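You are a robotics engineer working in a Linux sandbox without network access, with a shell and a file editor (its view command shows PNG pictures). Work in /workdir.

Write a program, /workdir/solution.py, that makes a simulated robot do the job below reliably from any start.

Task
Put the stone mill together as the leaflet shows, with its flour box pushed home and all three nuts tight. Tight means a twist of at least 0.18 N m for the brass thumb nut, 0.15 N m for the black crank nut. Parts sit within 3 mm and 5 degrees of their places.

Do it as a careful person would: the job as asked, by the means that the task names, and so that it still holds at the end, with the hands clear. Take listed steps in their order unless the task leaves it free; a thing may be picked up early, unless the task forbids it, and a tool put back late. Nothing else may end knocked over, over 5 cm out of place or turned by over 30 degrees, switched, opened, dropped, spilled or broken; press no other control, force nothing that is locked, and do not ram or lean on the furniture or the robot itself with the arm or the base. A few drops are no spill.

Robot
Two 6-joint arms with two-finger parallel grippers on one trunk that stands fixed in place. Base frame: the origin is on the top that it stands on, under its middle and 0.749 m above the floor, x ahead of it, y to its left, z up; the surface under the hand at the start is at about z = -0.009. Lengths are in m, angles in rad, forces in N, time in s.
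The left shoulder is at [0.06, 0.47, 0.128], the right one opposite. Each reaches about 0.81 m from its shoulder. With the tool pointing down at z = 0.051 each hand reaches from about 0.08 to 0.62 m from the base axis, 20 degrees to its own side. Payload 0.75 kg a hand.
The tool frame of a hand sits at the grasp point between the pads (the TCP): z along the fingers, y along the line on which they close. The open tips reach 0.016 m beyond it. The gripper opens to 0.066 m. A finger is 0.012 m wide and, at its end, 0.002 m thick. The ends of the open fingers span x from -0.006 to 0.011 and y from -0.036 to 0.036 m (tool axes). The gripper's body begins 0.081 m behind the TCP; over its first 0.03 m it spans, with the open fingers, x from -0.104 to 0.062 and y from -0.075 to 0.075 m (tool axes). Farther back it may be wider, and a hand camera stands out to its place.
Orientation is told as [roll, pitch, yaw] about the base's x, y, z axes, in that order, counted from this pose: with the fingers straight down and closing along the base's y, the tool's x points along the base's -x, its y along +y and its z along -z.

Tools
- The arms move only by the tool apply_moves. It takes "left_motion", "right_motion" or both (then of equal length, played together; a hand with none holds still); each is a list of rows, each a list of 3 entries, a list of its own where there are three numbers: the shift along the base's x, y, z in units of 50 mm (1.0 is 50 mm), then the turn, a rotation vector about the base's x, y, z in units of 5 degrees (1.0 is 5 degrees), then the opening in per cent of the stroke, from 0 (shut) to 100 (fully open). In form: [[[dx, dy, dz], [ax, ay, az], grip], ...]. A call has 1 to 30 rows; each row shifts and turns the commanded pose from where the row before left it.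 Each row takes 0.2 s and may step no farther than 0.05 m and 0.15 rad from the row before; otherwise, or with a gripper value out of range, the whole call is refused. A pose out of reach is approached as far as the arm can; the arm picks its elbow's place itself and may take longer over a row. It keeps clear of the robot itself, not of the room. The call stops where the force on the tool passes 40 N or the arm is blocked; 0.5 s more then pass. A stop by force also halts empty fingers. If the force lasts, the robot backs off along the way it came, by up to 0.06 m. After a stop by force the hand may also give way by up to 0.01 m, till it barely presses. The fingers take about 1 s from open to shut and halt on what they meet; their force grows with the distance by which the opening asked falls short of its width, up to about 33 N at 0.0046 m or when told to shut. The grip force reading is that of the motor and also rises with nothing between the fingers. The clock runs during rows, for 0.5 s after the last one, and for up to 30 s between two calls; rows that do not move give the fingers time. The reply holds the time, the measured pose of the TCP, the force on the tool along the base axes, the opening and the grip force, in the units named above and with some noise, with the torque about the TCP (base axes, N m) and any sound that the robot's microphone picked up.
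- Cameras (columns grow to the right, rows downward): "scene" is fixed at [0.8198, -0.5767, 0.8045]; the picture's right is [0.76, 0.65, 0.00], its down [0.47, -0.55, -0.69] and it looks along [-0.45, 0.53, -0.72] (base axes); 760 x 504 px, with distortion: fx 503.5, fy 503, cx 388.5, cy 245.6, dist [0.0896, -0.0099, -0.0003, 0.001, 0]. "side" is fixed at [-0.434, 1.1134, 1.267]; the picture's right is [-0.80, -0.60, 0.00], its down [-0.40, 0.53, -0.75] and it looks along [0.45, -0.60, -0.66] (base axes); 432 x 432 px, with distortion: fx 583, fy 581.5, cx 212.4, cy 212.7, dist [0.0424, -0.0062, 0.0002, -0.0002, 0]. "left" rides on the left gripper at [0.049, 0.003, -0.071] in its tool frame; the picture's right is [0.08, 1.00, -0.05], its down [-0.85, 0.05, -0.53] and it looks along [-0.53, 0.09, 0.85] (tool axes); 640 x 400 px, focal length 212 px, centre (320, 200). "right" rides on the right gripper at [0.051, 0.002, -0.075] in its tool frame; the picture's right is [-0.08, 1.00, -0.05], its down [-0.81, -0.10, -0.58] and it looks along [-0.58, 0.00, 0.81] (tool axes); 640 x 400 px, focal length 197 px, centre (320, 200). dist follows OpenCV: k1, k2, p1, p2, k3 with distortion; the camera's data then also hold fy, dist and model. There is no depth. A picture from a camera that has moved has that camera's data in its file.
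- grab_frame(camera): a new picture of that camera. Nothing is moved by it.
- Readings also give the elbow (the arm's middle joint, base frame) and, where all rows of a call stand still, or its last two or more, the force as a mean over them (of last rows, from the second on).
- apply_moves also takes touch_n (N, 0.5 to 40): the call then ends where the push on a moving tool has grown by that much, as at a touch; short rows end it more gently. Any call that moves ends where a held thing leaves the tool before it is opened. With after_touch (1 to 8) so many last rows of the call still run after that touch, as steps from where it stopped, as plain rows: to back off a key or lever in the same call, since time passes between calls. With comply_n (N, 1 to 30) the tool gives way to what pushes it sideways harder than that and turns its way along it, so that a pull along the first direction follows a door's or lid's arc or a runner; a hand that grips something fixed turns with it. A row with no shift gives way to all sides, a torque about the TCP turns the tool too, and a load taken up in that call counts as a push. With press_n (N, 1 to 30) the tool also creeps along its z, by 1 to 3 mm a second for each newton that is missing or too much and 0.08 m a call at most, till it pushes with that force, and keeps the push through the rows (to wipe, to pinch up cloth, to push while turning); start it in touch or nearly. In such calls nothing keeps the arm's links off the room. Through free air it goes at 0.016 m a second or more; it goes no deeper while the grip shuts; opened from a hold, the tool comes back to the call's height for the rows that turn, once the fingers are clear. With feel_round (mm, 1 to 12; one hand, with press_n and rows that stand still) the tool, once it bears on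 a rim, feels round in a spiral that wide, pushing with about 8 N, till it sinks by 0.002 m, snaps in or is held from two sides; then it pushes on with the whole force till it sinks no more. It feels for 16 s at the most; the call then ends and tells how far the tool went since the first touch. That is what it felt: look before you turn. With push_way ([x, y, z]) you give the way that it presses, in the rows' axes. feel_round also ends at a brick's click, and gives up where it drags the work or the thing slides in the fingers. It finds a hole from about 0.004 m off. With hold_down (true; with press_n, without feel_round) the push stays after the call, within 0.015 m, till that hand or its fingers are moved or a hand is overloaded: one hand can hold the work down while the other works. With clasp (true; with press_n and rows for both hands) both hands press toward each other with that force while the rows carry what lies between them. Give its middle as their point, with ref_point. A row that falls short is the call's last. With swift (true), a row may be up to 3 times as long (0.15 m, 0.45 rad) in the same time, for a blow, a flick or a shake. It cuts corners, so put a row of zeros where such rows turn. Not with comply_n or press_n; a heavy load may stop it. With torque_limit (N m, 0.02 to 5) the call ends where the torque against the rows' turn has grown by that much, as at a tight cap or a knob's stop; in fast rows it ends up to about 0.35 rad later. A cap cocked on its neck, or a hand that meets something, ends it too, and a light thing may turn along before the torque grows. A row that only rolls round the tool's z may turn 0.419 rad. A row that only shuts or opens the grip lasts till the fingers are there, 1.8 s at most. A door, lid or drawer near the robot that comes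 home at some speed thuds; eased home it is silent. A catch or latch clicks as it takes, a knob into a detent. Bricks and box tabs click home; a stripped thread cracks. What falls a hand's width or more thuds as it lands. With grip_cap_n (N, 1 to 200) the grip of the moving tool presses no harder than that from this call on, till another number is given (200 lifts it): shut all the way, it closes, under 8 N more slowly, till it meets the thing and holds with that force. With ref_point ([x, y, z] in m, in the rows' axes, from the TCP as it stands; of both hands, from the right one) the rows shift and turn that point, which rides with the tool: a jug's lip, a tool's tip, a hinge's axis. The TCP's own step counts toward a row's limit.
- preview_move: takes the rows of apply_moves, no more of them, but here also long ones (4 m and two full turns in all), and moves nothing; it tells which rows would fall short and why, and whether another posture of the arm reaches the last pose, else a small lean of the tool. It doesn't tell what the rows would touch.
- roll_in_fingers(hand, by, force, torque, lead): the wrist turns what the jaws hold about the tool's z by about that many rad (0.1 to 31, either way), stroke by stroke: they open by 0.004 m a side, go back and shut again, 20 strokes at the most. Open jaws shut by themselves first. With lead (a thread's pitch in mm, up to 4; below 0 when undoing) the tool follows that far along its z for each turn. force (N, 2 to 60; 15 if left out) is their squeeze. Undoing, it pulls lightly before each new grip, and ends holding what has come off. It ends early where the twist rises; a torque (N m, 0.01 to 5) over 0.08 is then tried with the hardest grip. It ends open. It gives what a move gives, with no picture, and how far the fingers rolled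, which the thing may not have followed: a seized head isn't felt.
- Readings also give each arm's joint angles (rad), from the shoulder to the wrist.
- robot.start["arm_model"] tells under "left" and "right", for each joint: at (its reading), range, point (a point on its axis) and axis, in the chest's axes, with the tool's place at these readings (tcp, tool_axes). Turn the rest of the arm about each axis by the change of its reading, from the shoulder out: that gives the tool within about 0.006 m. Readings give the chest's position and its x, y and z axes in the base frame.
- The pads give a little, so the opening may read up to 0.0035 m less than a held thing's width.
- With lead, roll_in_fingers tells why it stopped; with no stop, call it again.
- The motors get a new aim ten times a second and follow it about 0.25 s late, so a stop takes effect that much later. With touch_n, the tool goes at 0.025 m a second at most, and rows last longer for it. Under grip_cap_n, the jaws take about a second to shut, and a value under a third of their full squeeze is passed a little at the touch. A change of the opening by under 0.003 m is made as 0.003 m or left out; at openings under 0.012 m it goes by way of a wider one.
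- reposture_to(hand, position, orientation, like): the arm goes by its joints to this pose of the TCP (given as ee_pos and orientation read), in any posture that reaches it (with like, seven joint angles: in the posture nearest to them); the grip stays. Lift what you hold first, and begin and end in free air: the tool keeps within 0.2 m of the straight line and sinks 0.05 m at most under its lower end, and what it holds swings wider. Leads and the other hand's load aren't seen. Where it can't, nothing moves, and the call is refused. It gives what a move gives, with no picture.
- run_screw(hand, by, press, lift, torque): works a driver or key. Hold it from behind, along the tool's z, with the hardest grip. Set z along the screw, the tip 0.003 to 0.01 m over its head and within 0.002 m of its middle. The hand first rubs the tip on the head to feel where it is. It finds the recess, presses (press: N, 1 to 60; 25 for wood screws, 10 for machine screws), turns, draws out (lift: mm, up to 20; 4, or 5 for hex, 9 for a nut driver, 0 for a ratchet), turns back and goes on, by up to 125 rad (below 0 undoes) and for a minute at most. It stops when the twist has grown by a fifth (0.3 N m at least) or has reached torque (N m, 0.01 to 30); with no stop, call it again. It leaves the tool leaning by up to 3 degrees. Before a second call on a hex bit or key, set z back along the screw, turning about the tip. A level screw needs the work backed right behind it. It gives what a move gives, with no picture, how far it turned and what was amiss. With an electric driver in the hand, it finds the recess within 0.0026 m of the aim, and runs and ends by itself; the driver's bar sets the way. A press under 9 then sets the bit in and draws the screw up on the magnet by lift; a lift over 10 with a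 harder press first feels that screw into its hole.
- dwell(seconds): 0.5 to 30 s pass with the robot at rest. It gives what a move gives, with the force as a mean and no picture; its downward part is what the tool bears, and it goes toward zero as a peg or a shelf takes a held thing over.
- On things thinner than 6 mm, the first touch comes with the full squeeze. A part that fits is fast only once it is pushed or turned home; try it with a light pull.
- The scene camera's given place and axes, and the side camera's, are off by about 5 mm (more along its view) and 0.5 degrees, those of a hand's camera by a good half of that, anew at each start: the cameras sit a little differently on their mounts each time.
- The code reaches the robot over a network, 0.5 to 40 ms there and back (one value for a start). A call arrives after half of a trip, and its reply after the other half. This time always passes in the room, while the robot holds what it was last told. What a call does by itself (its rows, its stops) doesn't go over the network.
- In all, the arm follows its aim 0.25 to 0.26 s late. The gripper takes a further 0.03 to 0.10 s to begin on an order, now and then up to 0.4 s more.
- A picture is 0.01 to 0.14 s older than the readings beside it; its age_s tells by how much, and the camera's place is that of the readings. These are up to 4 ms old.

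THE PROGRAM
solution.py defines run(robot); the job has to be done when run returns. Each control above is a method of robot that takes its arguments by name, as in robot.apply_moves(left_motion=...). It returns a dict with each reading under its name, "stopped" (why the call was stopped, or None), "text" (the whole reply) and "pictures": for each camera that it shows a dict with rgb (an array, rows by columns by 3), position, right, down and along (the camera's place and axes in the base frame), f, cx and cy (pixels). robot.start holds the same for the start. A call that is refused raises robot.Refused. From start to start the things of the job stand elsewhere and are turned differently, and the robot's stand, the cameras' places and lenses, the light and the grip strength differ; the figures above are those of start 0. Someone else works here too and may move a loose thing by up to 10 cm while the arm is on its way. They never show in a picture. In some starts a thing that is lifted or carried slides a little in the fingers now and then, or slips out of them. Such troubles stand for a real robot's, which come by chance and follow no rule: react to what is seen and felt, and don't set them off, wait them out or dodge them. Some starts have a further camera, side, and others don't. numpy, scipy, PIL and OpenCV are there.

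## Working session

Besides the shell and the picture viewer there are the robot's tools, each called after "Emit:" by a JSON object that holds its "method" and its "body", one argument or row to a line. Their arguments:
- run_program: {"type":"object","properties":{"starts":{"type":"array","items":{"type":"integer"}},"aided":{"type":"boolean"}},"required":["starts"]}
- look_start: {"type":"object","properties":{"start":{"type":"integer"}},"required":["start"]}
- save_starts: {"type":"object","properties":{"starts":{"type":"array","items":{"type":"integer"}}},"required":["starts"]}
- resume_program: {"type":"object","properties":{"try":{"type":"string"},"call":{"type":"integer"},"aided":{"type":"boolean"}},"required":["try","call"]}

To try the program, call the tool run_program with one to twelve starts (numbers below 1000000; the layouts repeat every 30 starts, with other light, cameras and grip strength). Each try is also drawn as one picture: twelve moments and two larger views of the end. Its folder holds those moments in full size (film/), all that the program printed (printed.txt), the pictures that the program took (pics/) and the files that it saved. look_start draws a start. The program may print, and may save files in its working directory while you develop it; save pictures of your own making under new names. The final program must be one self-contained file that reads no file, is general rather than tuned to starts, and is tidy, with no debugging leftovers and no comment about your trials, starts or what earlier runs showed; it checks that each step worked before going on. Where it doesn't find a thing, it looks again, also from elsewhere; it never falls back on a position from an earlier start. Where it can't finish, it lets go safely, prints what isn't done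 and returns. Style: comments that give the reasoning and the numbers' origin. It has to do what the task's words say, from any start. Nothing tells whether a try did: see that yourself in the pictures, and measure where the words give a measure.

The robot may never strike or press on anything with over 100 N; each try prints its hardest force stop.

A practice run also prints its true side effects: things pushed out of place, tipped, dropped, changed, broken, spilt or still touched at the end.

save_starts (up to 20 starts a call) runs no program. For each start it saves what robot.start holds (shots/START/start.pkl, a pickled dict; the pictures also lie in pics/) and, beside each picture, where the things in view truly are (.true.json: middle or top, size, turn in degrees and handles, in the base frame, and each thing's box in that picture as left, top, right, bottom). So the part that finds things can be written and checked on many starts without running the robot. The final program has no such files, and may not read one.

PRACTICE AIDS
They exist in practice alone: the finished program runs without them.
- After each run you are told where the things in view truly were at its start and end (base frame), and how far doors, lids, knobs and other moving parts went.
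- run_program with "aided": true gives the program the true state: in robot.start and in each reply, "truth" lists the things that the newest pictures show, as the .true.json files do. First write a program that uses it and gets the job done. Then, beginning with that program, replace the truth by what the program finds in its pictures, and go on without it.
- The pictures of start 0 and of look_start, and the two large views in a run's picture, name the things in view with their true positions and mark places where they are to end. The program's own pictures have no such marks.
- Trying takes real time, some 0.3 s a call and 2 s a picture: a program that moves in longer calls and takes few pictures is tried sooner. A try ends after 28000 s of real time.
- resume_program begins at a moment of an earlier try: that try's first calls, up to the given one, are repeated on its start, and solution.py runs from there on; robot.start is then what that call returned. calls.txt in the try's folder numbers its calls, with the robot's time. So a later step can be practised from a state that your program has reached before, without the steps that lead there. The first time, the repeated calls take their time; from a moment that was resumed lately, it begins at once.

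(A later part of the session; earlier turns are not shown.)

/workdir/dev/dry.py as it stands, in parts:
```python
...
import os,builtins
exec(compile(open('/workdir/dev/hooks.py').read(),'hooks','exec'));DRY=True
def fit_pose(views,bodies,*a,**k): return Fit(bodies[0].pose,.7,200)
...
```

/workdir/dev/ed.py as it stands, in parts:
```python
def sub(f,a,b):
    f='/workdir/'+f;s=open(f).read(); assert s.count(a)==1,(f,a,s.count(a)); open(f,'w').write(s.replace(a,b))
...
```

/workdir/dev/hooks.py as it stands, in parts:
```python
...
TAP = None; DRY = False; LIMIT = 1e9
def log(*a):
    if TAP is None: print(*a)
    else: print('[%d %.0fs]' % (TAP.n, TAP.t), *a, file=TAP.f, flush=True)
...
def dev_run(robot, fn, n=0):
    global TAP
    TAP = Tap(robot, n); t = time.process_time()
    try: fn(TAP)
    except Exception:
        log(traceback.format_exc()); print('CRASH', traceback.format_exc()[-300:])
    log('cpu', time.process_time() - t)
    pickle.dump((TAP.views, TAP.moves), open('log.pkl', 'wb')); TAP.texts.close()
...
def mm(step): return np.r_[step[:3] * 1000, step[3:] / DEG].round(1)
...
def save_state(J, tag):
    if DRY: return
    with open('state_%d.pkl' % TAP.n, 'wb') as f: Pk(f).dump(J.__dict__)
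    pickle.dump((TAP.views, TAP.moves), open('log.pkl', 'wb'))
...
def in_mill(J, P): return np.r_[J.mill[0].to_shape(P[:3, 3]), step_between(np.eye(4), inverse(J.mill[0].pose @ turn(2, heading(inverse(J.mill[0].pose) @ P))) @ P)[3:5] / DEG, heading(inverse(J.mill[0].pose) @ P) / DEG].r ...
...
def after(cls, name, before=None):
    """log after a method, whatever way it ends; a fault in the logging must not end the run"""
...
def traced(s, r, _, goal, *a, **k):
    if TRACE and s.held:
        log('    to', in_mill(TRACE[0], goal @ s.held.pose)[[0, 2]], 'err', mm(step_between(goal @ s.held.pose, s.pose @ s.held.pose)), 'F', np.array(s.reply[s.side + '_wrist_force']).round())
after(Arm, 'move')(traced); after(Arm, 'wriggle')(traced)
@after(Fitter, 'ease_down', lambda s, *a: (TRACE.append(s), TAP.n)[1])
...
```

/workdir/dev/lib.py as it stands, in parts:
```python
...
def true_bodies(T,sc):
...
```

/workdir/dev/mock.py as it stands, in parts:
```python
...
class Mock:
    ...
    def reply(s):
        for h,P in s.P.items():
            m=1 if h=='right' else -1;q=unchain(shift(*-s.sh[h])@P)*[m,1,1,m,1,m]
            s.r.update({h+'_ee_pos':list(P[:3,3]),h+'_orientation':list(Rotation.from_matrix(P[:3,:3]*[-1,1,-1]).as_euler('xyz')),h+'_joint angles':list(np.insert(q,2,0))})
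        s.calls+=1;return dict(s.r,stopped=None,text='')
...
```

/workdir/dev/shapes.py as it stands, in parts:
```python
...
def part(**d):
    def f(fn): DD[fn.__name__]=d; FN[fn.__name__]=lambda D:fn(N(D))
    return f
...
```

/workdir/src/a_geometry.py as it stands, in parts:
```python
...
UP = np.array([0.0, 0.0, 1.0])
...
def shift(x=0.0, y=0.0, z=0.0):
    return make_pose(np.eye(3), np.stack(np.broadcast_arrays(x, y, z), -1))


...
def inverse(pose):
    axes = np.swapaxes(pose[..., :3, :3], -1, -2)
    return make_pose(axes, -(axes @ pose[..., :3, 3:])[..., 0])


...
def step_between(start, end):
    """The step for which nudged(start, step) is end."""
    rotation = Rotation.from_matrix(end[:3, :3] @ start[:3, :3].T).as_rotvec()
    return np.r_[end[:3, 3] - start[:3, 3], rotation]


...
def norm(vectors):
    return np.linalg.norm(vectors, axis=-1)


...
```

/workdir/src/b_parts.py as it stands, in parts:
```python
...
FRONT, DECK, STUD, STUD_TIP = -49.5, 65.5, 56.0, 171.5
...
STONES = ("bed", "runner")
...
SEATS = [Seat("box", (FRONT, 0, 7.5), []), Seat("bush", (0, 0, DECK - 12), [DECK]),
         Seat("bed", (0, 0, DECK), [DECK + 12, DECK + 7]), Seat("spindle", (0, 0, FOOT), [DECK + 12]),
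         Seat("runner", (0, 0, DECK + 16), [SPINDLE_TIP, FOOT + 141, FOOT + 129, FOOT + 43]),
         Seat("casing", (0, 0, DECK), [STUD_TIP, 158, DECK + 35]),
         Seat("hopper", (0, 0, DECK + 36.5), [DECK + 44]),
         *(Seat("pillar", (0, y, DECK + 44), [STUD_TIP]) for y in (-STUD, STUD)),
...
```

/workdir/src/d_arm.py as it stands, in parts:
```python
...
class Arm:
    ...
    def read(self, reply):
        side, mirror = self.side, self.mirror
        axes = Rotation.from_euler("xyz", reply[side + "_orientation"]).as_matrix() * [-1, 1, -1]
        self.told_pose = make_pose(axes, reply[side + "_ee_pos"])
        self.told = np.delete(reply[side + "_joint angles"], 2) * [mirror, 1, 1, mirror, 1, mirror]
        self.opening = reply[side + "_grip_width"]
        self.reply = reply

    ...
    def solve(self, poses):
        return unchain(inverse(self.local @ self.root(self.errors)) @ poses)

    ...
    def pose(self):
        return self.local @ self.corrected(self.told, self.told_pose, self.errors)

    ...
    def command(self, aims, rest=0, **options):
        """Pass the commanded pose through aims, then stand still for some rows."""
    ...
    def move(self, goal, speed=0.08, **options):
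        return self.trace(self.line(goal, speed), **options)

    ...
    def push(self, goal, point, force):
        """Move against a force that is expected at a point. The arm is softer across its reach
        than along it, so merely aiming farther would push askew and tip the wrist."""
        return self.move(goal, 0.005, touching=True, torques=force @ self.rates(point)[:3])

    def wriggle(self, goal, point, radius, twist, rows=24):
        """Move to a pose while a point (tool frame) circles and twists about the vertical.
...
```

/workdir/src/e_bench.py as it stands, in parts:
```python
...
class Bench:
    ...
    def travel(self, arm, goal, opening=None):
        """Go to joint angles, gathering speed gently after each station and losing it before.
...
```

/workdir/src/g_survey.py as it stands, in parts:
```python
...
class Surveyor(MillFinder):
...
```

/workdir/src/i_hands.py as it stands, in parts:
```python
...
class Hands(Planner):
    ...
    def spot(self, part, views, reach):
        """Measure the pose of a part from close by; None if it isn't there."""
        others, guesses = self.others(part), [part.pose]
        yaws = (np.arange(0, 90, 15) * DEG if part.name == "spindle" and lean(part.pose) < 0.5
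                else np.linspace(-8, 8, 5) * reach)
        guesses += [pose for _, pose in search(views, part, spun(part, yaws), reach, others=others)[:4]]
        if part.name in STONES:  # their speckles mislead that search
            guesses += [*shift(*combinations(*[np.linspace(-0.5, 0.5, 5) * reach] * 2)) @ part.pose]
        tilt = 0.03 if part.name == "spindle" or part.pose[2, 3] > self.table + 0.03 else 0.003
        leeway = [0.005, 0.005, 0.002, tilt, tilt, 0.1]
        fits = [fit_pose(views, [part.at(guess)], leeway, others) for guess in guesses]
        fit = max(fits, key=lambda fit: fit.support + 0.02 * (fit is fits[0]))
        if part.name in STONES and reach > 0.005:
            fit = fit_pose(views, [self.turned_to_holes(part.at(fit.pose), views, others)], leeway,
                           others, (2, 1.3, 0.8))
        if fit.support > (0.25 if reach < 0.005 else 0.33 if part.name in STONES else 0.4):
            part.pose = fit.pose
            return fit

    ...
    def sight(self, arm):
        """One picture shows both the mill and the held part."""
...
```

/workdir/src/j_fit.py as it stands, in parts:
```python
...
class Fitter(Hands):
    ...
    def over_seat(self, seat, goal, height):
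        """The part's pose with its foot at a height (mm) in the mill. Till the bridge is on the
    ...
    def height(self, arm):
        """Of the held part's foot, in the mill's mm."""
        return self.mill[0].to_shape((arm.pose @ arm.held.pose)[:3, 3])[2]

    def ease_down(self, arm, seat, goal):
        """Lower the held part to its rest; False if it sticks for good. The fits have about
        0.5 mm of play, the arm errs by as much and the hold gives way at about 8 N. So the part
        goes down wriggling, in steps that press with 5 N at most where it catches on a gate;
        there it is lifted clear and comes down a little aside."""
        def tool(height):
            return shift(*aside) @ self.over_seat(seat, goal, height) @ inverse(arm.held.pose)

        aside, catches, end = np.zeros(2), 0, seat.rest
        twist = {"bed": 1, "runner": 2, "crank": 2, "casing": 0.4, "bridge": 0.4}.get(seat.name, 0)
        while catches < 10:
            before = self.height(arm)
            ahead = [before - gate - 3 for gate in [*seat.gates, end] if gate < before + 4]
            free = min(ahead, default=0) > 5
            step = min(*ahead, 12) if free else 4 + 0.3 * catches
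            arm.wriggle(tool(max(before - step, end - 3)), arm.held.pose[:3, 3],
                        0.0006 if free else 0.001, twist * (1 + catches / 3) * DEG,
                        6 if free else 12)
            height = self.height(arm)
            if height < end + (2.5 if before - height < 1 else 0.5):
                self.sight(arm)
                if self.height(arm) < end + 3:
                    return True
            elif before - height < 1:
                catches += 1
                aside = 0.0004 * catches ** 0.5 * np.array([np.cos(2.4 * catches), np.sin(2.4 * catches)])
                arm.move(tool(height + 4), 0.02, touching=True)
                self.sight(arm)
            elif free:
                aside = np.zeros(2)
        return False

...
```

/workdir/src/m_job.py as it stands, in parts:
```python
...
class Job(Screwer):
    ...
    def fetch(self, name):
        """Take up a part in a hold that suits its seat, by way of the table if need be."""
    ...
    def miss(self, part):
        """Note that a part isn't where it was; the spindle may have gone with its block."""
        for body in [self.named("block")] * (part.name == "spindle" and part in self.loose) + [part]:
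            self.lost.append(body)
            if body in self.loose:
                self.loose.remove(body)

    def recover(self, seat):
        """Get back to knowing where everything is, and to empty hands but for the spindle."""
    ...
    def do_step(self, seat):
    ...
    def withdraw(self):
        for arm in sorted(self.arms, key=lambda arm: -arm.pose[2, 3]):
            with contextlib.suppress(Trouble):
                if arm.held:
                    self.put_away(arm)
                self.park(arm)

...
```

```bash
cd /workdir && python - <<'EOF'
exec(open('/workdir/dev/ed.py').read())
sub('src/i_hands.py','(0.25 if reach < 0.005 else 0.33 if part.name in STONES else 0.4)','(0.4 if reach > 0.005 else 0.25)')
sub('src/j_fit.py','aside, catches, end = np.zeros(2), 0, seat.rest','aside, catches, end = np.zeros(2), 0, seat.rest - 2 * seat.screwed')
sub('src/j_fit.py','''            if height < end + (2.5 if before - height < 1 else 0.5):
                self.sight(arm)
                if self.height(arm) < end + 3:
                    return True
            elif before - height < 1:
                catches += 1
''','''            if height < (seat.rest + 2.5 if before - height < 1 else end + 0.5):
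                self.sight(arm)
                if self.height(arm) < seat.rest + 3:
                    return True
            elif before - height < 1:
                if catches and height < min(seat.gates[-1] - 3, end + 10):
                    return True  # past the last gate, only the hand keeps it from sliding home
                catches += 1
''')
sub('src/b_parts.py','[DECK + 12, DECK + 7]','[DECK + 12, DECK + 8]')
sub('dev/hooks.py',"after(Arm, 'move')(traced)","after(Arm, 'move')(traced)")
sub('dev/hooks.py',"'F', np.array(s.reply[s.side + '_wrist_force']).round())","'F', np.array(s.reply[s.side + '_wrist_force']).round(), 'push %.0f' % PUSH[0] if 'torques' in k else '')\nPUSH = [0]\nafter(Arm, 'push', lambda s, g, p, f: PUSH.__setitem__(0, norm(f)))(lambda *a: 0)")
EOF
cat > dev/x_bush.py <<'EOF'
LIMIT = 2400
def quick_find(s, names, views=(), near=None):
    if len(names) == 1: return old_find(s, names, views, near)
    T = list(TAP.truth.values()); T = [t for i, t in enumerate(T) if not any(u['name'] == t['name'] and norm(np.subtract(u['centre'], t['centre'])) < .015 for u in T[:i])]
    s.loose += [b for b in true_bodies(T, s.scale) if b.name not in ('leaflet', 'spindle')]; s.unseen = 0.0
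    for b in s.loose: b.pose[2, 3] = s.table
    log('QUICK', [b.name for b in s.loose])
    if len(s.loose) < 15: s.loose = s.loose[:1]; old_find(s, names, views)
old_find = Surveyor.find; Surveyor.find = quick_find
def main(tap):
    J = Job(tap)
    try: J.do_step(SEATS[0])
    except Stuck: log(traceback.format_exc()); J.withdraw()
    J.todo.pop(0); seat = SEATS[1]; rng = np.random.default_rng(1)
    for _ in range(6):
        try: J.recover(seat); J.fetch('bush'); break
        except Trouble as t: log(t); isinstance(t, Moved) and J.miss(t.part)
    arm, goal = J.carried.arm, J.carried.goal
    tool = lambda h, a=(0, 0): shift(*a) @ J.over_seat(seat, goal, h) @ inverse(arm.held.pose)
    J.travel(arm, arm.solve(tool(DECK + 30))); J.sight(arm); arm.move(tool(DECK + 12), .05); save_state(J, 'bush')
    P = lambda: in_mill(J, arm.pose @ arm.held.pose)[:3]
    for k in range(40):
        h0 = arm.held.pose; J.sight(arm); a = rng.normal(0, .0007, 2); arm.move(tool(DECK + 4, a), .03); o = []
        for _ in range(6):
            b = J.height(arm); arm.wriggle(tool(max(b - 4, 50.5), a), arm.held.pose[:3, 3], .001, 0, 6 if k % 4 > 1 else 12); o.append(round(J.height(arm), 1))
            if b - o[-1] < 1 or o[-1] < 56: break
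        p = P(); how = 'in'
        if o[-1] > 56:
            how = ('push', 'feel')[k % 2]; o.append(how)
            if k % 2:
                arm.command([], rest=3, press_n=10, feel_round=3, push_way=[0, 0, -1]); o.append(round(J.height(arm), 1)); arm.stop = 'x'
                log('   TEXT', [l for l in arm.reply['text'].split('\n') if l and not l.startswith(('left_', 'right_', 'chest', 't:'))])
            else:
                for f in (4, 8, 12, 16):
                    arm.push(tool(J.height(arm) - 2, a), arm.held.pose[:3, 3], -f * UP); o.append(round(J.height(arm), 1))
                    if o[-1] < 56: break
            q = P(); J.sight(arm); o += ['xy', q[:2], 'seen', round(J.height(arm), 1)]
        log('TRIAL', k, how, p[:2], *o, 'slid', mm(step_between(h0, arm.held.pose))[[0, 2, 4]])
        arm.move(tool(DECK + 10), .03, touching=True)
def run(robot): dev_run(robot, main)
EOF
dev/build.sh dev/x_bush.py && cat dev/lib.py | sed -n 1,145p | grep -n "^def \|^class " && (timeout 300 python dev/dry.py 0 2>&1 | tail -5; tail -3 /tmp/dry/0/out.log)
```

```text
7:def overlay(view,bodies,others=(),k=3,crop=None,rot=True,pad=12,size=None):
24:def rpose(r,h): return make_pose(Rotation.from_euler('xyz',r[h+'_orientation']).as_matrix()@R0,r[h+'_ee_pos'])
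25:def coarse(v,b,reach=40,rolls=(-4,-2,0,2,4),zooms=(0.94,0.97,1,1.03,1.06)):
39:def fitdims(fn,D,free,obs,spreads=(3,2,1.5,1,1),sig=3.0,verbose=True):
75:def fingers0(w=66,m=1.5):
81:def tips0(w=66):
90:def mount0(pic,r,h):
98:def load_pic(run,n,cam):
103:class Fake:
105:def set_arm(a,q,w=0.066):
108:def true_bodies(T,sc):
118:def layout(cls,s):
127:def body(b): return Body(b[0],ALL[b[0]],b[1],b[2])
128:def logged_view(r,v): return View(load_pic(r,v['n'],v['side']),v['pose'],[Body('g',gripper_shape(round(v['opening']*1000)),v['tool'])])
129:class Up(pickle.Unpickler):
131:class Rec:
0 59s sim 1698 [thuNL3.4/0 [boxL4.1/-40 !5s [busR4.9/-10 bedR4.6/40 runL4.9/-60 <r a128 t40> thuNR4.8/50 <l a293 t0> craR4.9/30 <l a135 t20>
[824 0s]  SEEN crank nut 2 0.70 [ -0.   -0.  197.5   0.    0.    0. ] []
[824 0s] PRINT The mill is put together.
[826 0s] cpu 112.518020417
```

Emit:
{"method": "run_program", "body": {
  "starts": [151,152,153,155,156,157,158,160,161,163,167,170],
  "aided": true
}}

```text
start 151: the program ran to its end; ended at 1156 s after 620 calls; force stops 25, the hardest at 41 N; side effects: mill bush is still touched; picture: runs/027_start151/film.png
truly, at the start (base frame, m): flour box middle [0.409, 0.12, 0.013], turned 83.0 degrees; brass bush middle [0.217, -0.004, 0.005], turned 60.0 degrees; grey bed stone middle [0.227, -0.242, 0.001], turned -4.0 degrees; steel spindle middle [0.575, -0.165, 0.07], turned -97.0 degrees; beige runner stone middle [0.101, -0.01, 0.002], turned 150.0 degrees; stone casing middle [0.133, 0.229, 0.015], turned 119.0 degrees; wooden hopper middle [0.117, -0.3, 0.014], turned 29.0 degrees; black pillar middle [0.476, 0.233, 0.015], turned -161.0 degrees; black pillar middle [0.513, -0.11, 0.015],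 turned -109.0 degrees; green bridge middle [0.383, -0.398, -0.002], turned -62.0 degrees; orange crank middle [0.23, -0.175, 0.018], turned 165.0 degrees; brass thumb nut middle [0.269, -0.109, 0.0], turned 14.0 degrees; brass thumb nut middle [0.485, -0.034, 0.0], turned -34.0 degrees; black crank nut middle [0.09, -0.082, 0.002], turned 3.0 degrees; leaflet middle [0.634, 0.252, 0.136], turned -91.0 degrees; spindle block middle [0.575, -0.165, 0.006], turned -104.0 degrees
truly, at the end (base frame, m): flour box middle [0.36, -0.069, 0.021], turned -92.0 degrees; brass bush middle [0.38, -0.071, 0.074], turned 56.0 degrees; grey bed stone middle [0.227, -0.242, 0.001], turned -4.0 degrees; steel spindle middle [0.575, -0.165, 0.07], turned -97.0 degrees; beige runner stone middle [0.101, -0.01, 0.002], turned 150.0 degrees; stone casing middle [0.133, 0.229, 0.015], turned 119.0 degrees; wooden hopper middle [0.117, -0.3, 0.014], turned 29.0 degrees; black pillar middle [0.476, 0.233, 0.015], turned -161.0 degrees; black pillar middle [0.513, -0.11, 0.015], turned -109.0 degrees; green bridge middle [0.383, -0.398, -0.002], turned -62.0 degrees; orange crank middle [0.23, -0.175, 0.018], turned 165.0 degrees; brass thumb nut middle [0.225, -0.347, 0.0], turned -26.0 degrees; brass thumb nut middle [0.485, -0.034, 0.0], turned -34.0 degrees; black crank nut middle [0.09, -0.082, 0.002], turned 3.0 degrees; spindle block middle [0.575, -0.165, 0.006], turned -104.0 degrees; leaflet middle [0.634, 0.252, 0.136], turned -91.0 degrees

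start 152: the program ran to its end; ended at 1448 s after 760 calls; force stops 87, the hardest at 52 N; side effects: mill bush is still touched; picture: runs/027_start152/film.png
truly, at the start (base frame, m): flour box middle [0.402, 0.196, 0.015], turned 17.0 degrees; brass bush middle [0.299, 0.053, 0.008], turned -144.0 degrees; grey bed stone middle [0.141, -0.046, 0.004], turned 80.0 degrees; steel spindle middle [0.453, -0.29, 0.072], turned -166.0 degrees; beige runner stone middle [0.246, -0.031, 0.005], turned 67.0 degrees; stone casing middle [0.198, 0.24, 0.017], turned -132.0 degrees; wooden hopper middle [0.506, -0.138, 0.017], turned -69.0 degrees; black pillar middle [0.444, 0.09, 0.017], turned 168.0 degrees; black pillar middle [0.36, 0.308, 0.017], turned 130.0 degrees; green bridge middle [0.293, -0.322, 0.001], turned 30.0 degrees; orange crank middle [0.152, -0.608, 0.021], turned 78.0 degrees; brass thumb nut middle [0.43, -0.468, 0.003], turned 170.0 degrees; brass thumb nut middle [0.239, -0.155, 0.003], turned 10.0 degrees; black crank nut middle [0.246, -0.493, 0.005], turned 174.0 degrees; spindle block middle [0.453, -0.29, 0.009], turned -104.0 degrees; leaflet middle [0.609, 0.192, 0.123], turned -90.0 degrees
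truly, at the end (base frame, m): flour box middle [0.314, -0.115, 0.024], turned -88.0 degrees; brass bush middle [0.345, -0.124, 0.081], turned -45.0 degrees; grey bed stone middle [0.264, -0.417, 0.004], turned -90.0 degrees; steel spindle middle [0.453, -0.29, 0.072], turned -166.0 degrees; beige runner stone middle [0.246, -0.031, 0.005], turned 67.0 degrees; stone casing middle [0.198, 0.24, 0.017], turned -132.0 degrees; wooden hopper middle [0.506, -0.138, 0.017], turned -69.0 degrees; black pillar middle [0.444, 0.09, 0.017], turned 168.0 degrees; black pillar middle [0.36, 0.308, 0.017], turned 130.0 degrees; green bridge middle [0.293, -0.322, 0.001], turned 30.0 degrees; orange crank middle [0.152, -0.608, 0.021], turned 78.0 degrees; brass thumb nut middle [0.43, -0.468, 0.003], turned 170.0 degrees; brass thumb nut middle [0.194, -0.316, 0.003], turned 135.0 degrees; black crank nut middle [0.246, -0.493, 0.005], turned 174.0 degrees; spindle block middle [0.453, -0.29, 0.009], turned -104.0 degrees; leaflet middle [0.609, 0.192, 0.123], turned -90.0 degrees

start 153: the program ran to its end; ended at 1125 s after 670 calls; force stops 41, the hardest at 40 N; side effects: mill bush is still touched; picture: runs/027_start153/film.png
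truly, at the start (base frame, m): flour box middle [0.401, 0.184, 0.013], turned 66.0 degrees; brass bush middle [0.488, 0.026, 0.006], turned 71.0 degrees; grey bed stone middle [0.226, -0.416, 0.002], turned -54.0 degrees; steel spindle middle [0.462, -0.164, 0.069], turned 110.0 degrees; beige runner stone middle [0.22, -0.05, 0.003], turned 1.0 degrees; stone casing middle [0.466, -0.269, 0.015], turned -106.0 degrees; wooden hopper middle [0.256, 0.156, 0.015], turned -136.0 degrees; black pillar middle [0.509, 0.15, 0.015], turned 30.0 degrees; black pillar middle [0.261, 0.037, 0.015], turned -173.0 degrees; green bridge middle [0.619, -0.071, -0.001], turned -76.0 degrees; orange crank middle [0.323, -0.193, 0.019], turned 97.0 degrees; brass thumb nut middle [0.21, -0.146, 0.002], turned -96.0 degrees; brass thumb nut middle [0.324, 0.318, 0.002], turned -72.0 degrees; black crank nut middle [0.261, -0.253, 0.003], turned 0.0 degrees; spindle block middle [0.462, -0.164, 0.007], turned -74.0 degrees; leaflet middle [0.641, 0.246, 0.129], turned -86.0 degrees
truly, at the end (base frame, m): flour box middle [0.369, -0.039, 0.022], turned -86.0 degrees; brass bush middle [0.386, -0.036, 0.073], turned -39.0 degrees; grey bed stone middle [0.226, -0.416, 0.002], turned -54.0 degrees; steel spindle middle [0.462, -0.164, 0.069], turned 110.0 degrees; beige runner stone middle [0.187, -0.313, 0.003], turned -135.0 degrees; stone casing middle [0.466, -0.269, 0.015], turned -106.0 degrees; wooden hopper middle [0.256, 0.156, 0.015], turned -136.0 degrees; black pillar middle [0.509, 0.15, 0.015], turned 30.0 degrees; black pillar middle [0.261, 0.037, 0.015], turned -173.0 degrees; green bridge middle [0.619, -0.071, -0.001], turned -76.0 degrees; orange crank middle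 [0.323, -0.193, 0.019], turned 97.0 degrees; brass thumb nut middle [0.21, -0.146, 0.002], turned -96.0 degrees; brass thumb nut middle [0.324, 0.318, 0.002], turned -72.0 degrees; black crank nut middle [0.261, -0.253, 0.003], turned 0.0 degrees; spindle block middle [0.462, -0.164, 0.007], turned -74.0 degrees; leaflet middle [0.641, 0.246, 0.129], turned -86.0 degrees

start 155: the program ran to its end; ended at 1469 s after 855 calls; force stops 122, the hardest at 56 N; side effects: mill bush is still touched; picture: runs/027_start155/film.png
truly, at the start (base frame, m): flour box middle [0.265, 0.442, 0.013], turned -63.0 degrees; brass bush middle [0.168, -0.003, 0.006], turned -178.0 degrees; grey bed stone middle [0.445, 0.328, 0.002], turned -96.0 degrees; steel spindle middle [0.602, -0.035, 0.069], turned 68.0 degrees; beige runner stone middle [0.541, -0.36, 0.003], turned 142.0 degrees; stone casing middle [0.34, -0.099, 0.015], turned 102.0 degrees; wooden hopper middle [0.213, 0.122, 0.015], turned 16.0 degrees; black pillar middle [0.325, 0.281, 0.015], turned 84.0 degrees; black pillar middle [0.296, 0.356, 0.015], turned 23.0 degrees; green bridge middle [0.16, -0.196, -0.001], turned 110.0 degrees; orange crank middle [0.623, -0.16, 0.019], turned 151.0 degrees; brass thumb nut middle [0.347, -0.242, 0.001], turned 93.0 degrees; brass thumb nut middle [0.259, -0.353, 0.001], turned -145.0 degrees; black crank nut middle [0.18, 0.286, 0.003], turned 143.0 degrees; spindle block middle [0.602, -0.035, 0.007], turned -56.0 degrees
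truly, at the end (base frame, m): flour box middle [0.362, 0.075, 0.022], turned -83.0 degrees; brass bush middle [0.334, 0.092, 0.071], turned -129.0 degrees; grey bed stone middle [0.445, 0.328, 0.002], turned -96.0 degrees; steel spindle middle [0.602, -0.035, 0.069], turned 68.0 degrees; beige runner stone middle [0.541, -0.36, 0.003], turned 142.0 degrees; stone casing middle [0.34, -0.099, 0.015], turned 102.0 degrees; wooden hopper middle [0.124, 0.207, 0.015], turned -2.0 degrees; black pillar middle [0.325, 0.281, 0.015], turned 84.0 degrees; black pillar middle [0.296, 0.356, 0.015], turned 23.0 degrees; green bridge middle [0.16, -0.196, -0.001], turned 110.0 degrees; orange crank middle [0.623, -0.16, 0.019], turned 151.0 degrees; brass thumb nut middle [0.347, -0.242, 0.001], turned 93.0 degrees; brass thumb nut middle [0.259, -0.353, 0.001], turned -145.0 degrees; black crank nut middle [0.18, 0.286, 0.003], turned 143.0 degrees; spindle block middle [0.602, -0.035, 0.007], turned -56.0 degrees; leaflet middle [0.632, 0.384, 0.132], turned -83.0 degrees

start 156: the program ran to its end; ended at 1467 s after 804 calls; force stops 95, the hardest at 47 N; side effects: mill bush is still touched; picture: runs/027_start156/film.png
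truly, at the start (base frame, m): flour box middle [0.363, 0.444, 0.012], turned 163.0 degrees; brass bush middle [0.576, -0.166, 0.004], turned -132.0 degrees; grey bed stone middle [0.346, 0.3, 0.0], turned -64.0 degrees; steel spindle middle [0.488, -0.047, 0.073], turned 91.0 degrees; beige runner stone middle [0.17, -0.03, 0.001], turned -64.0 degrees; stone casing middle [0.132, 0.201, 0.014], turned 166.0 degrees; wooden hopper middle [0.316, -0.101, 0.014], turned 57.0 degrees; black pillar middle [0.267, 0.313, 0.014], turned -20.0 degrees; black pillar middle [0.488, 0.112, 0.014], turned -155.0 degrees; green bridge middle [0.254, -0.238, -0.004], turned -35.0 degrees; orange crank middle [0.394, -0.226, 0.018], turned -55.0 degrees; brass thumb nut middle [0.307, 0.011, -0.001], turned -84.0 degrees; brass thumb nut middle [0.405, 0.313, -0.001], turned 1.0 degrees; black crank nut middle [0.45, -0.385, 0.001], turned 139.0 degrees; spindle block middle [0.488, -0.047, 0.005], turned -85.0 degrees; leaflet middle [0.595, 0.431, 0.122], turned -92.0 degrees
truly, at the end (base frame, m): flour box middle [0.373, 0.09, 0.022], turned -88.0 degrees; brass bush middle [0.408, 0.106, 0.077], turned 79.0 degrees; grey bed stone middle [0.346, 0.3, 0.0], turned -64.0 degrees; steel spindle middle [0.488, -0.047, 0.073], turned 91.0 degrees; beige runner stone middle [0.17, -0.03, 0.001], turned -64.0 degrees; stone casing middle [0.132, 0.201, 0.014], turned 166.0 degrees; wooden hopper middle [0.316, -0.101, 0.014], turned 57.0 degrees; black pillar middle [0.267, 0.313, 0.014], turned -20.0 degrees; black pillar middle [0.488, 0.112, 0.014], turned -155.0 degrees; green bridge middle [0.254, -0.238, -0.004], turned -35.0 degrees; orange crank middle [0.394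, -0.226, 0.018], turned -55.0 degrees; brass thumb nut middle [0.113, 0.316, -0.001], turned 17.0 degrees; brass thumb nut middle [0.405, 0.313, -0.001], turned 1.0 degrees; black crank nut middle [0.45, -0.385, 0.001], turned 139.0 degrees; spindle block middle [0.488, -0.047, 0.005], turned -85.0 degrees; leaflet middle [0.595, 0.431, 0.122], turned -92.0 degrees

start 157: the program ran to its end; ended at 1323 s after 759 calls; force stops 37, the hardest at 44 N; side effects: mill bush is still touched; picture: runs/027_start157/film.png
truly, at the start (base frame, m): flour box middle [0.091, 0.305, 0.01], turned -128.0 degrees; brass bush middle [0.436, 0.041, 0.003], turned 97.0 degrees; grey bed stone middle [0.282, -0.135, -0.001], turned -58.0 degrees; steel spindle middle [0.392, -0.107, 0.065], turned 69.0 degrees; beige runner stone middle [0.277, 0.307, 0.0], turned 6.0 degrees; stone casing middle [0.136, 0.024, 0.012], turned -106.0 degrees; wooden hopper middle [0.159, -0.272, 0.012], turned 96.0 degrees; black pillar middle [0.365, 0.315, 0.012], turned -121.0 degrees; black pillar middle [0.276, 0.447, 0.012], turned -33.0 degrees; green bridge middle [0.54, 0.025, -0.004], turned -25.0 degrees; orange crank middle [0.537, -0.103, 0.016], turned -57.0 degrees; brass thumb nut middle [0.616, -0.168, -0.002], turned -132.0 degrees; brass thumb nut middle [0.397, -0.387, -0.002], turned 117.0 degrees; black crank nut middle [0.455, -0.256, 0.0], turned -140.0 degrees; spindle block middle [0.392, -0.107, 0.004], turned -74.0 degrees; leaflet middle [0.596, 0.305, 0.13], turned -88.0 degrees
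truly, at the end (base frame, m): flour box middle [0.315, 0.024, 0.019], turned -87.0 degrees; brass bush middle [0.334, 0.024, 0.076], turned 117.0 degrees; grey bed stone middle [0.282, -0.135, -0.001], turned -58.0 degrees; steel spindle middle [0.392, -0.107, 0.065], turned 69.0 degrees; beige runner stone middle [0.277, 0.307, 0.0], turned 6.0 degrees; stone casing middle [0.407, 0.415, 0.012], turned -46.0 degrees; wooden hopper middle [0.159, -0.272, 0.012], turned 96.0 degrees; black pillar middle [0.365, 0.315, 0.012], turned -121.0 degrees; black pillar middle [0.276, 0.447, 0.012], turned -33.0 degrees; green bridge middle [0.54, 0.025, -0.004], turned -25.0 degrees; orange crank middle [0.537, -0.103, 0.016], turned -57.0 degrees; brass thumb nut middle [0.616, -0.168, -0.002], turned -132.0 degrees; brass thumb nut middle [0.397, -0.387, -0.002], turned 117.0 degrees; black crank nut middle [0.455, -0.256, 0.0], turned -140.0 degrees; spindle block middle [0.392, -0.107, 0.004], turned -74.0 degrees; leaflet middle [0.596, 0.305, 0.13], turned -88.0 degrees

start 158: the program ran to its end; ended at 1219 s after 663 calls; force stops 21, the hardest at 40 N; side effects: mill bush is still touched; picture: runs/027_start158/film.png
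truly, at the start (base frame, m): flour box middle [0.289, 0.447, 0.012], turned 171.0 degrees; brass bush middle [0.147, -0.126, 0.005], turned 125.0 degrees; grey bed stone middle [0.025, 0.172, 0.001], turned 113.0 degrees; steel spindle middle [0.521, -0.083, 0.067], turned -140.0 degrees; beige runner stone middle [0.301, -0.169, 0.002], turned 4.0 degrees; stone casing middle [0.268, 0.14, 0.014], turned 80.0 degrees; wooden hopper middle [0.494, -0.247, 0.014], turned -12.0 degrees; black pillar middle [0.412, 0.269, 0.014], turned 144.0 degrees; black pillar middle [0.267, 0.316, 0.014], turned -80.0 degrees; green bridge middle [0.134, -0.25, -0.002], turned -116.0 degrees; orange crank middle [0.44, -0.404, 0.018], turned -105.0 degrees; brass thumb nut middle [0.386, 0.332, 0.0], turned 43.0 degrees; brass thumb nut middle [0.207, -0.432, 0.0], turned 26.0 degrees; black crank nut middle [0.255, 0.018, 0.002], turned -53.0 degrees; leaflet middle [0.595, 0.28, 0.119], turned -76.0 degrees; spindle block middle [0.521, -0.083, 0.006], turned -101.0 degrees
truly, at the end (base frame, m): flour box middle [0.337, 0.002, 0.021], turned -85.0 degrees; brass bush middle [0.356, 0.004, 0.074], turned 109.0 degrees; grey bed stone middle [0.025, 0.172, 0.001], turned 113.0 degrees; steel spindle middle [0.521, -0.083, 0.067], turned -140.0 degrees; beige runner stone middle [0.301, -0.169, 0.002], turned 4.0 degrees; stone casing middle [0.268, 0.14, 0.014], turned 80.0 degrees; wooden hopper middle [0.494, -0.247, 0.014], turned -12.0 degrees; black pillar middle [0.412, 0.269, 0.014], turned 144.0 degrees; black pillar middle [0.267, 0.316, 0.014], turned -80.0 degrees; green bridge middle [0.134, -0.25, -0.002], turned -116.0 degrees; orange crank middle [0.44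, -0.404, 0.018], turned -105.0 degrees; brass thumb nut middle [0.386, 0.332, 0.0], turned 43.0 degrees; brass thumb nut middle [0.207, -0.432, 0.0], turned 26.0 degrees; black crank nut middle [0.228, 0.347, 0.002], turned 75.0 degrees; spindle block middle [0.521, -0.083, 0.006], turned -101.0 degrees; leaflet middle [0.595, 0.28, 0.119], turned -76.0 degrees

start 160: the program ran to its end; ended at 845 s after 444 calls; force stops 10, the hardest at 40 N; side effects: mill bush is still touched; picture: runs/027_start160/film.png
truly, at the start (base frame, m): flour box middle [0.193, 0.32, 0.011], turned 87.0 degrees; brass bush middle [0.238, -0.206, 0.003], turned 64.0 degrees; grey bed stone middle [0.315, 0.012, 0.0], turned 40.0 degrees; steel spindle middle [0.489, -0.081, 0.065], turned 40.0 degrees; beige runner stone middle [0.273, -0.249, 0.001], turned -98.0 degrees; stone casing middle [0.536, -0.352, 0.013], turned 1.0 degrees; wooden hopper middle [0.462, 0.251, 0.012], turned 5.0 degrees; black pillar middle [0.188, 0.181, 0.013], turned -166.0 degrees; black pillar middle [0.189, 0.462, 0.013], turned 156.0 degrees; green bridge middle [0.319, -0.14, -0.003], turned -169.0 degrees; orange crank middle [0.586, -0.189, 0.016], turned -20.0 degrees; brass thumb nut middle [0.249, 0.204, -0.001], turned 44.0 degrees; brass thumb nut middle [0.155, 0.133, -0.001], turned 4.0 degrees; black crank nut middle [0.165, -0.318, 0.001], turned -117.0 degrees; spindle block middle [0.489, -0.081, 0.004], turned -81.0 degrees; leaflet middle [0.626, 0.291, 0.123], turned -85.0 degrees
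truly, at the end (base frame, m): flour box middle [0.384, 0.057, 0.02], turned -85.0 degrees; brass bush middle [0.405, 0.057, 0.077], turned 49.0 degrees; grey bed stone middle [0.261, 0.417, 0.0], turned -105.0 degrees; steel spindle middle [0.489, -0.081, 0.065], turned 40.0 degrees; beige runner stone middle [0.273, -0.249, 0.001], turned -98.0 degrees; stone casing middle [0.536, -0.352, 0.013], turned 1.0 degrees; wooden hopper middle [0.462, 0.251, 0.012], turned 5.0 degrees; black pillar middle [0.188, 0.181, 0.013], turned -166.0 degrees; black pillar middle [0.189, 0.462, 0.013], turned 156.0 degrees; green bridge middle [0.319, -0.14, -0.003], turned -169.0 degrees; orange crank middle [0.586, -0.189, 0.016], turned -20.0 degrees; brass thumb nut middle [0.249, 0.204, -0.001], turned 44.0 degrees; brass thumb nut middle [0.155, 0.133, -0.001], turned 4.0 degrees; black crank nut middle [0.165, -0.318, 0.001], turned -117.0 degrees; spindle block middle [0.489, -0.081, 0.004], turned -81.0 degrees; leaflet middle [0.626, 0.291, 0.123], turned -85.0 degrees
CRASH lution.py", line 926, in move
    return self.trace(self.line(goal, speed), **options)
           ~~~~~~~~~~^^^^^^^^^^^^^^^^^^^^^^^^^^^^^^^^^^^
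  File "solution.py", line 922, in trace
    raise Trouble(f"the {self.side} arm doesn't reach there")
<run_path>.Trouble: the left arm doesn't reach there

start 161: the program ran to its end; ended at 1268 s after 693 calls; force stops 22, the hardest at 44 N; side effects: mill bush is still touched; picture: runs/027_start161/film.png
truly, at the start (base frame, m): flour box middle [0.511, -0.079, 0.016], turned 160.0 degrees; brass bush middle [0.548, 0.078, 0.008], turned 34.0 degrees; grey bed stone middle [0.158, 0.166, 0.004], turned -177.0 degrees; steel spindle middle [0.629, 0.037, 0.077], turned 42.0 degrees; beige runner stone middle [0.249, 0.043, 0.005], turned -56.0 degrees; stone casing middle [0.434, 0.231, 0.018], turned -17.0 degrees; wooden hopper middle [0.191, 0.283, 0.018], turned 97.0 degrees; black pillar middle [0.504, 0.311, 0.018], turned 32.0 degrees; black pillar middle [0.5, 0.123, 0.018], turned 74.0 degrees; green bridge middle [0.137, 0.021, 0.0], turned 132.0 degrees; orange crank middle [0.458, -0.224, 0.022], turned -63.0 degrees; brass thumb nut middle [0.177, -0.263, 0.003], turned 23.0 degrees; brass thumb nut middle [0.36, -0.204, 0.003], turned -85.0 degrees; black crank nut middle [0.454, 0.411, 0.005], turned -46.0 degrees
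truly, at the end (base frame, m): flour box middle [0.37, 0.076, 0.025], turned -86.0 degrees; brass bush middle [0.395, 0.085, 0.077], turned -163.0 degrees; grey bed stone middle [0.158, 0.166, 0.004], turned -177.0 degrees; steel spindle middle [0.629, 0.037, 0.077], turned 42.0 degrees; beige runner stone middle [0.265, 0.42, 0.005], turned 1.0 degrees; stone casing middle [0.434, 0.231, 0.018], turned -17.0 degrees; wooden hopper middle [0.191, 0.283, 0.018], turned 97.0 degrees; black pillar middle [0.504, 0.311, 0.018], turned 32.0 degrees; black pillar middle [0.5, 0.123, 0.018], turned 74.0 degrees; green bridge middle [0.137, 0.021, 0.0], turned 132.0 degrees; orange crank middle [0.458, -0.224, 0.022], turned -63.0 degrees; brass thumb nut middle [0.177, -0.263, 0.003], turned 23.0 degrees; brass thumb nut middle [0.36, -0.204, 0.003], turned -85.0 degrees; black crank nut middle [0.454, 0.411, 0.005], turned -46.0 degrees; spindle block middle [0.629, 0.037, 0.009], turned -91.0 degrees; leaflet middle [0.657, 0.338, 0.133], turned -83.0 degrees

start 163: the program ran to its end; ended at 1189 s after 628 calls; force stops 15, the hardest at 40 N; side effects: mill bush is still touched; picture: runs/027_start163/film.png
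truly, at the start (base frame, m): flour box middle [0.222, 0.085, 0.019], turned -33.0 degrees; brass bush middle [0.309, 0.26, 0.011], turned 147.0 degrees; grey bed stone middle [0.647, -0.102, 0.007], turned 123.0 degrees; steel spindle middle [0.509, -0.052, 0.076], turned 81.0 degrees; beige runner stone middle [0.434, 0.248, 0.009], turned -37.0 degrees; stone casing middle [0.492, 0.102, 0.021], turned 89.0 degrees; wooden hopper middle [0.326, -0.117, 0.021], turned -94.0 degrees; black pillar middle [0.246, 0.487, 0.021], turned 82.0 degrees; black pillar middle [0.223, 0.288, 0.021], turned -97.0 degrees; green bridge middle [0.219, -0.196, 0.005], turned -106.0 degrees; orange crank middle [0.468, -0.305, 0.025], turned 180.0 degrees; brass thumb nut middle [0.421, -0.018, 0.007], turned -26.0 degrees; brass thumb nut middle [0.101, 0.049, 0.007], turned 108.0 degrees; black crank nut middle [0.51, -0.233, 0.009], turned -120.0 degrees; spindle block middle [0.509, -0.052, 0.012], turned -82.0 degrees
truly, at the end (base frame, m): flour box middle [0.363, 0.11, 0.028], turned -88.0 degrees; brass bush middle [0.381, 0.113, 0.087], turned 107.0 degrees; grey bed stone middle [0.647, -0.102, 0.007], turned 123.0 degrees; steel spindle middle [0.509, -0.052, 0.076], turned 81.0 degrees; beige runner stone middle [0.434, 0.248, 0.009], turned -37.0 degrees; stone casing middle [0.492, 0.102, 0.021], turned 89.0 degrees; wooden hopper middle [0.326, -0.117, 0.021], turned -94.0 degrees; black pillar middle [0.246, 0.487, 0.021], turned 82.0 degrees; black pillar middle [0.223, 0.288, 0.021], turned -97.0 degrees; green bridge middle [0.219, -0.196, 0.005], turned -106.0 degrees; orange crank middle [0.468, -0.305, 0.025], turned 180.0 degrees; brass thumb nut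 middle [0.421, -0.018, 0.007], turned -26.0 degrees; brass thumb nut middle [0.101, 0.049, 0.007], turned 108.0 degrees; black crank nut middle [0.51, -0.233, 0.009], turned -120.0 degrees; spindle block middle [0.509, -0.052, 0.012], turned -82.0 degrees; leaflet middle [0.584, 0.508, 0.126], turned -80.0 degrees

start 167: the program ran to its end; ended at 1477 s after 839 calls; force stops 0; side effects: none; picture: runs/027_start167/film.png
truly, at the start (base frame, m): flour box middle [0.022, -0.231, 0.014], turned 49.0 degrees; brass bush middle [0.356, 0.118, 0.006], turned 159.0 degrees; grey bed stone middle [0.179, 0.22, 0.002], turned -143.0 degrees; steel spindle middle [0.171, -0.128, 0.07], turned -40.0 degrees; beige runner stone middle [0.019, 0.144, 0.003], turned 10.0 degrees; stone casing middle [0.375, 0.28, 0.016], turned -158.0 degrees; wooden hopper middle [0.601, 0.296, 0.015], turned 161.0 degrees; black pillar middle [0.486, 0.118, 0.016], turned -14.0 degrees; black pillar middle [0.32, -0.036, 0.016], turned 49.0 degrees; green bridge middle [0.293, -0.113, -0.001], turned 108.0 degrees; orange crank middle [-0.078, -0.053, 0.019], turned -42.0 degrees; brass thumb nut middle [0.073, -0.041, 0.002], turned -156.0 degrees; brass thumb nut middle [0.268, 0.238, 0.002], turned -44.0 degrees; black crank nut middle [0.07, 0.072, 0.003], turned 36.0 degrees; spindle block middle [0.171, -0.128, 0.007], turned -90.0 degrees
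truly, at the end (base frame, m): flour box middle [0.225, 0.095, 0.024], turned -141.0 degrees; brass bush middle [0.356, 0.118, 0.006], turned 159.0 degrees; grey bed stone middle [0.194, 0.317, 0.002], turned 46.0 degrees; steel spindle middle [0.171, -0.128, 0.07], turned -40.0 degrees; beige runner stone middle [0.019, 0.144, 0.003], turned 10.0 degrees; stone casing middle [0.375, 0.28, 0.016], turned -158.0 degrees; wooden hopper middle [0.601, 0.296, 0.015], turned 161.0 degrees; black pillar middle [0.486, 0.118, 0.016], turned -14.0 degrees; black pillar middle [0.32, -0.036, 0.016], turned 49.0 degrees; green bridge middle [0.293, -0.113, -0.001], turned 108.0 degrees; orange crank middle [-0.078, -0.053, 0.019], turned -42.0 degrees; brass thumb nut middle [0.073, -0.041, 0.002], turned -156.0 degrees; brass thumb nut middle [0.268, 0.238, 0.002], turned -44.0 degrees; black crank nut middle [0.07, 0.072, 0.003], turned 36.0 degrees
At the box: the box isn't where it was.
CRASH in quick_find
    if len(names) == 1: return old_find(s, names, views, near)
                               ~~~~~~~~^^^^^^^^^^^^^^^^^^^^^^^
  File "solution.py", line 1488, in find
    raise Stuck("this is nowhere to be seen: " + ", ".join(missing))
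<run_path>.Stuck: this is nowhere to be seen: box

start 170: the program ran to its end; ended at 1309 s after 640 calls; force stops 13, the hardest at 45 N; side effects: mill bush is still touched; picture: runs/027_start170/film.png
truly, at the start (base frame, m): flour box middle [0.073, -0.258, 0.01], turned -71.0 degrees; brass bush middle [0.662, 0.143, 0.003], turned -19.0 degrees; grey bed stone middle [0.09, 0.213, -0.001], turned 39.0 degrees; steel spindle middle [0.198, 0.34, 0.065], turned -14.0 degrees; beige runner stone middle [0.306, -0.028, 0.0], turned -177.0 degrees; stone casing middle [0.492, 0.237, 0.012], turned -141.0 degrees; wooden hopper middle [0.063, 0.086, 0.012], turned -129.0 degrees; black pillar middle [0.171, -0.05, 0.012], turned -139.0 degrees; black pillar middle [-0.07, -0.148, 0.012], turned -39.0 degrees; green bridge middle [0.403, 0.323, -0.004], turned 53.0 degrees; orange crank middle [0.5, 0.542, 0.016], turned 111.0 degrees; brass thumb nut middle [0.342, 0.237, -0.001], turned 140.0 degrees; brass thumb nut middle [0.556, 0.12, -0.001], turned -112.0 degrees; black crank nut middle [0.393, 0.492, 0.0], turned -170.0 degrees; spindle block middle [0.198, 0.34, 0.004], turned 40.0 degrees
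truly, at the end (base frame, m): flour box middle [0.236, 0.148, 0.019], turned 45.0 degrees; brass bush middle [0.223, 0.16, 0.073], turned -148.0 degrees; grey bed stone middle [0.09, 0.213, -0.001], turned 39.0 degrees; steel spindle middle [0.198, 0.34, 0.065], turned -14.0 degrees; beige runner stone middle [0.26, 0.421, 0.0], turned 165.0 degrees; stone casing middle [0.492, 0.237, 0.012], turned -141.0 degrees; wooden hopper middle [0.063, 0.086, 0.012], turned -129.0 degrees; black pillar middle [0.171, -0.05, 0.012], turned -139.0 degrees; black pillar middle [-0.07, -0.148, 0.012], turned -39.0 degrees; green bridge middle [0.403, 0.323, -0.004], turned 53.0 degrees; orange crank middle [0.5, 0.542, 0.016], turned 111.0 degrees; brass thumb nut middle [0.342, 0.237, -0.001], turned 140.0 degrees; brass thumb nut middle [0.556, 0.12, -0.001], turned -112.0 degrees; black crank nut middle [0.393, 0.492, 0.0], turned -170.0 degrees; spindle block middle [0.198, 0.34, 0.004], turned 40.0 degrees; leaflet middle [-0.209, 0.113, 0.123], turned 51.0 degrees
```

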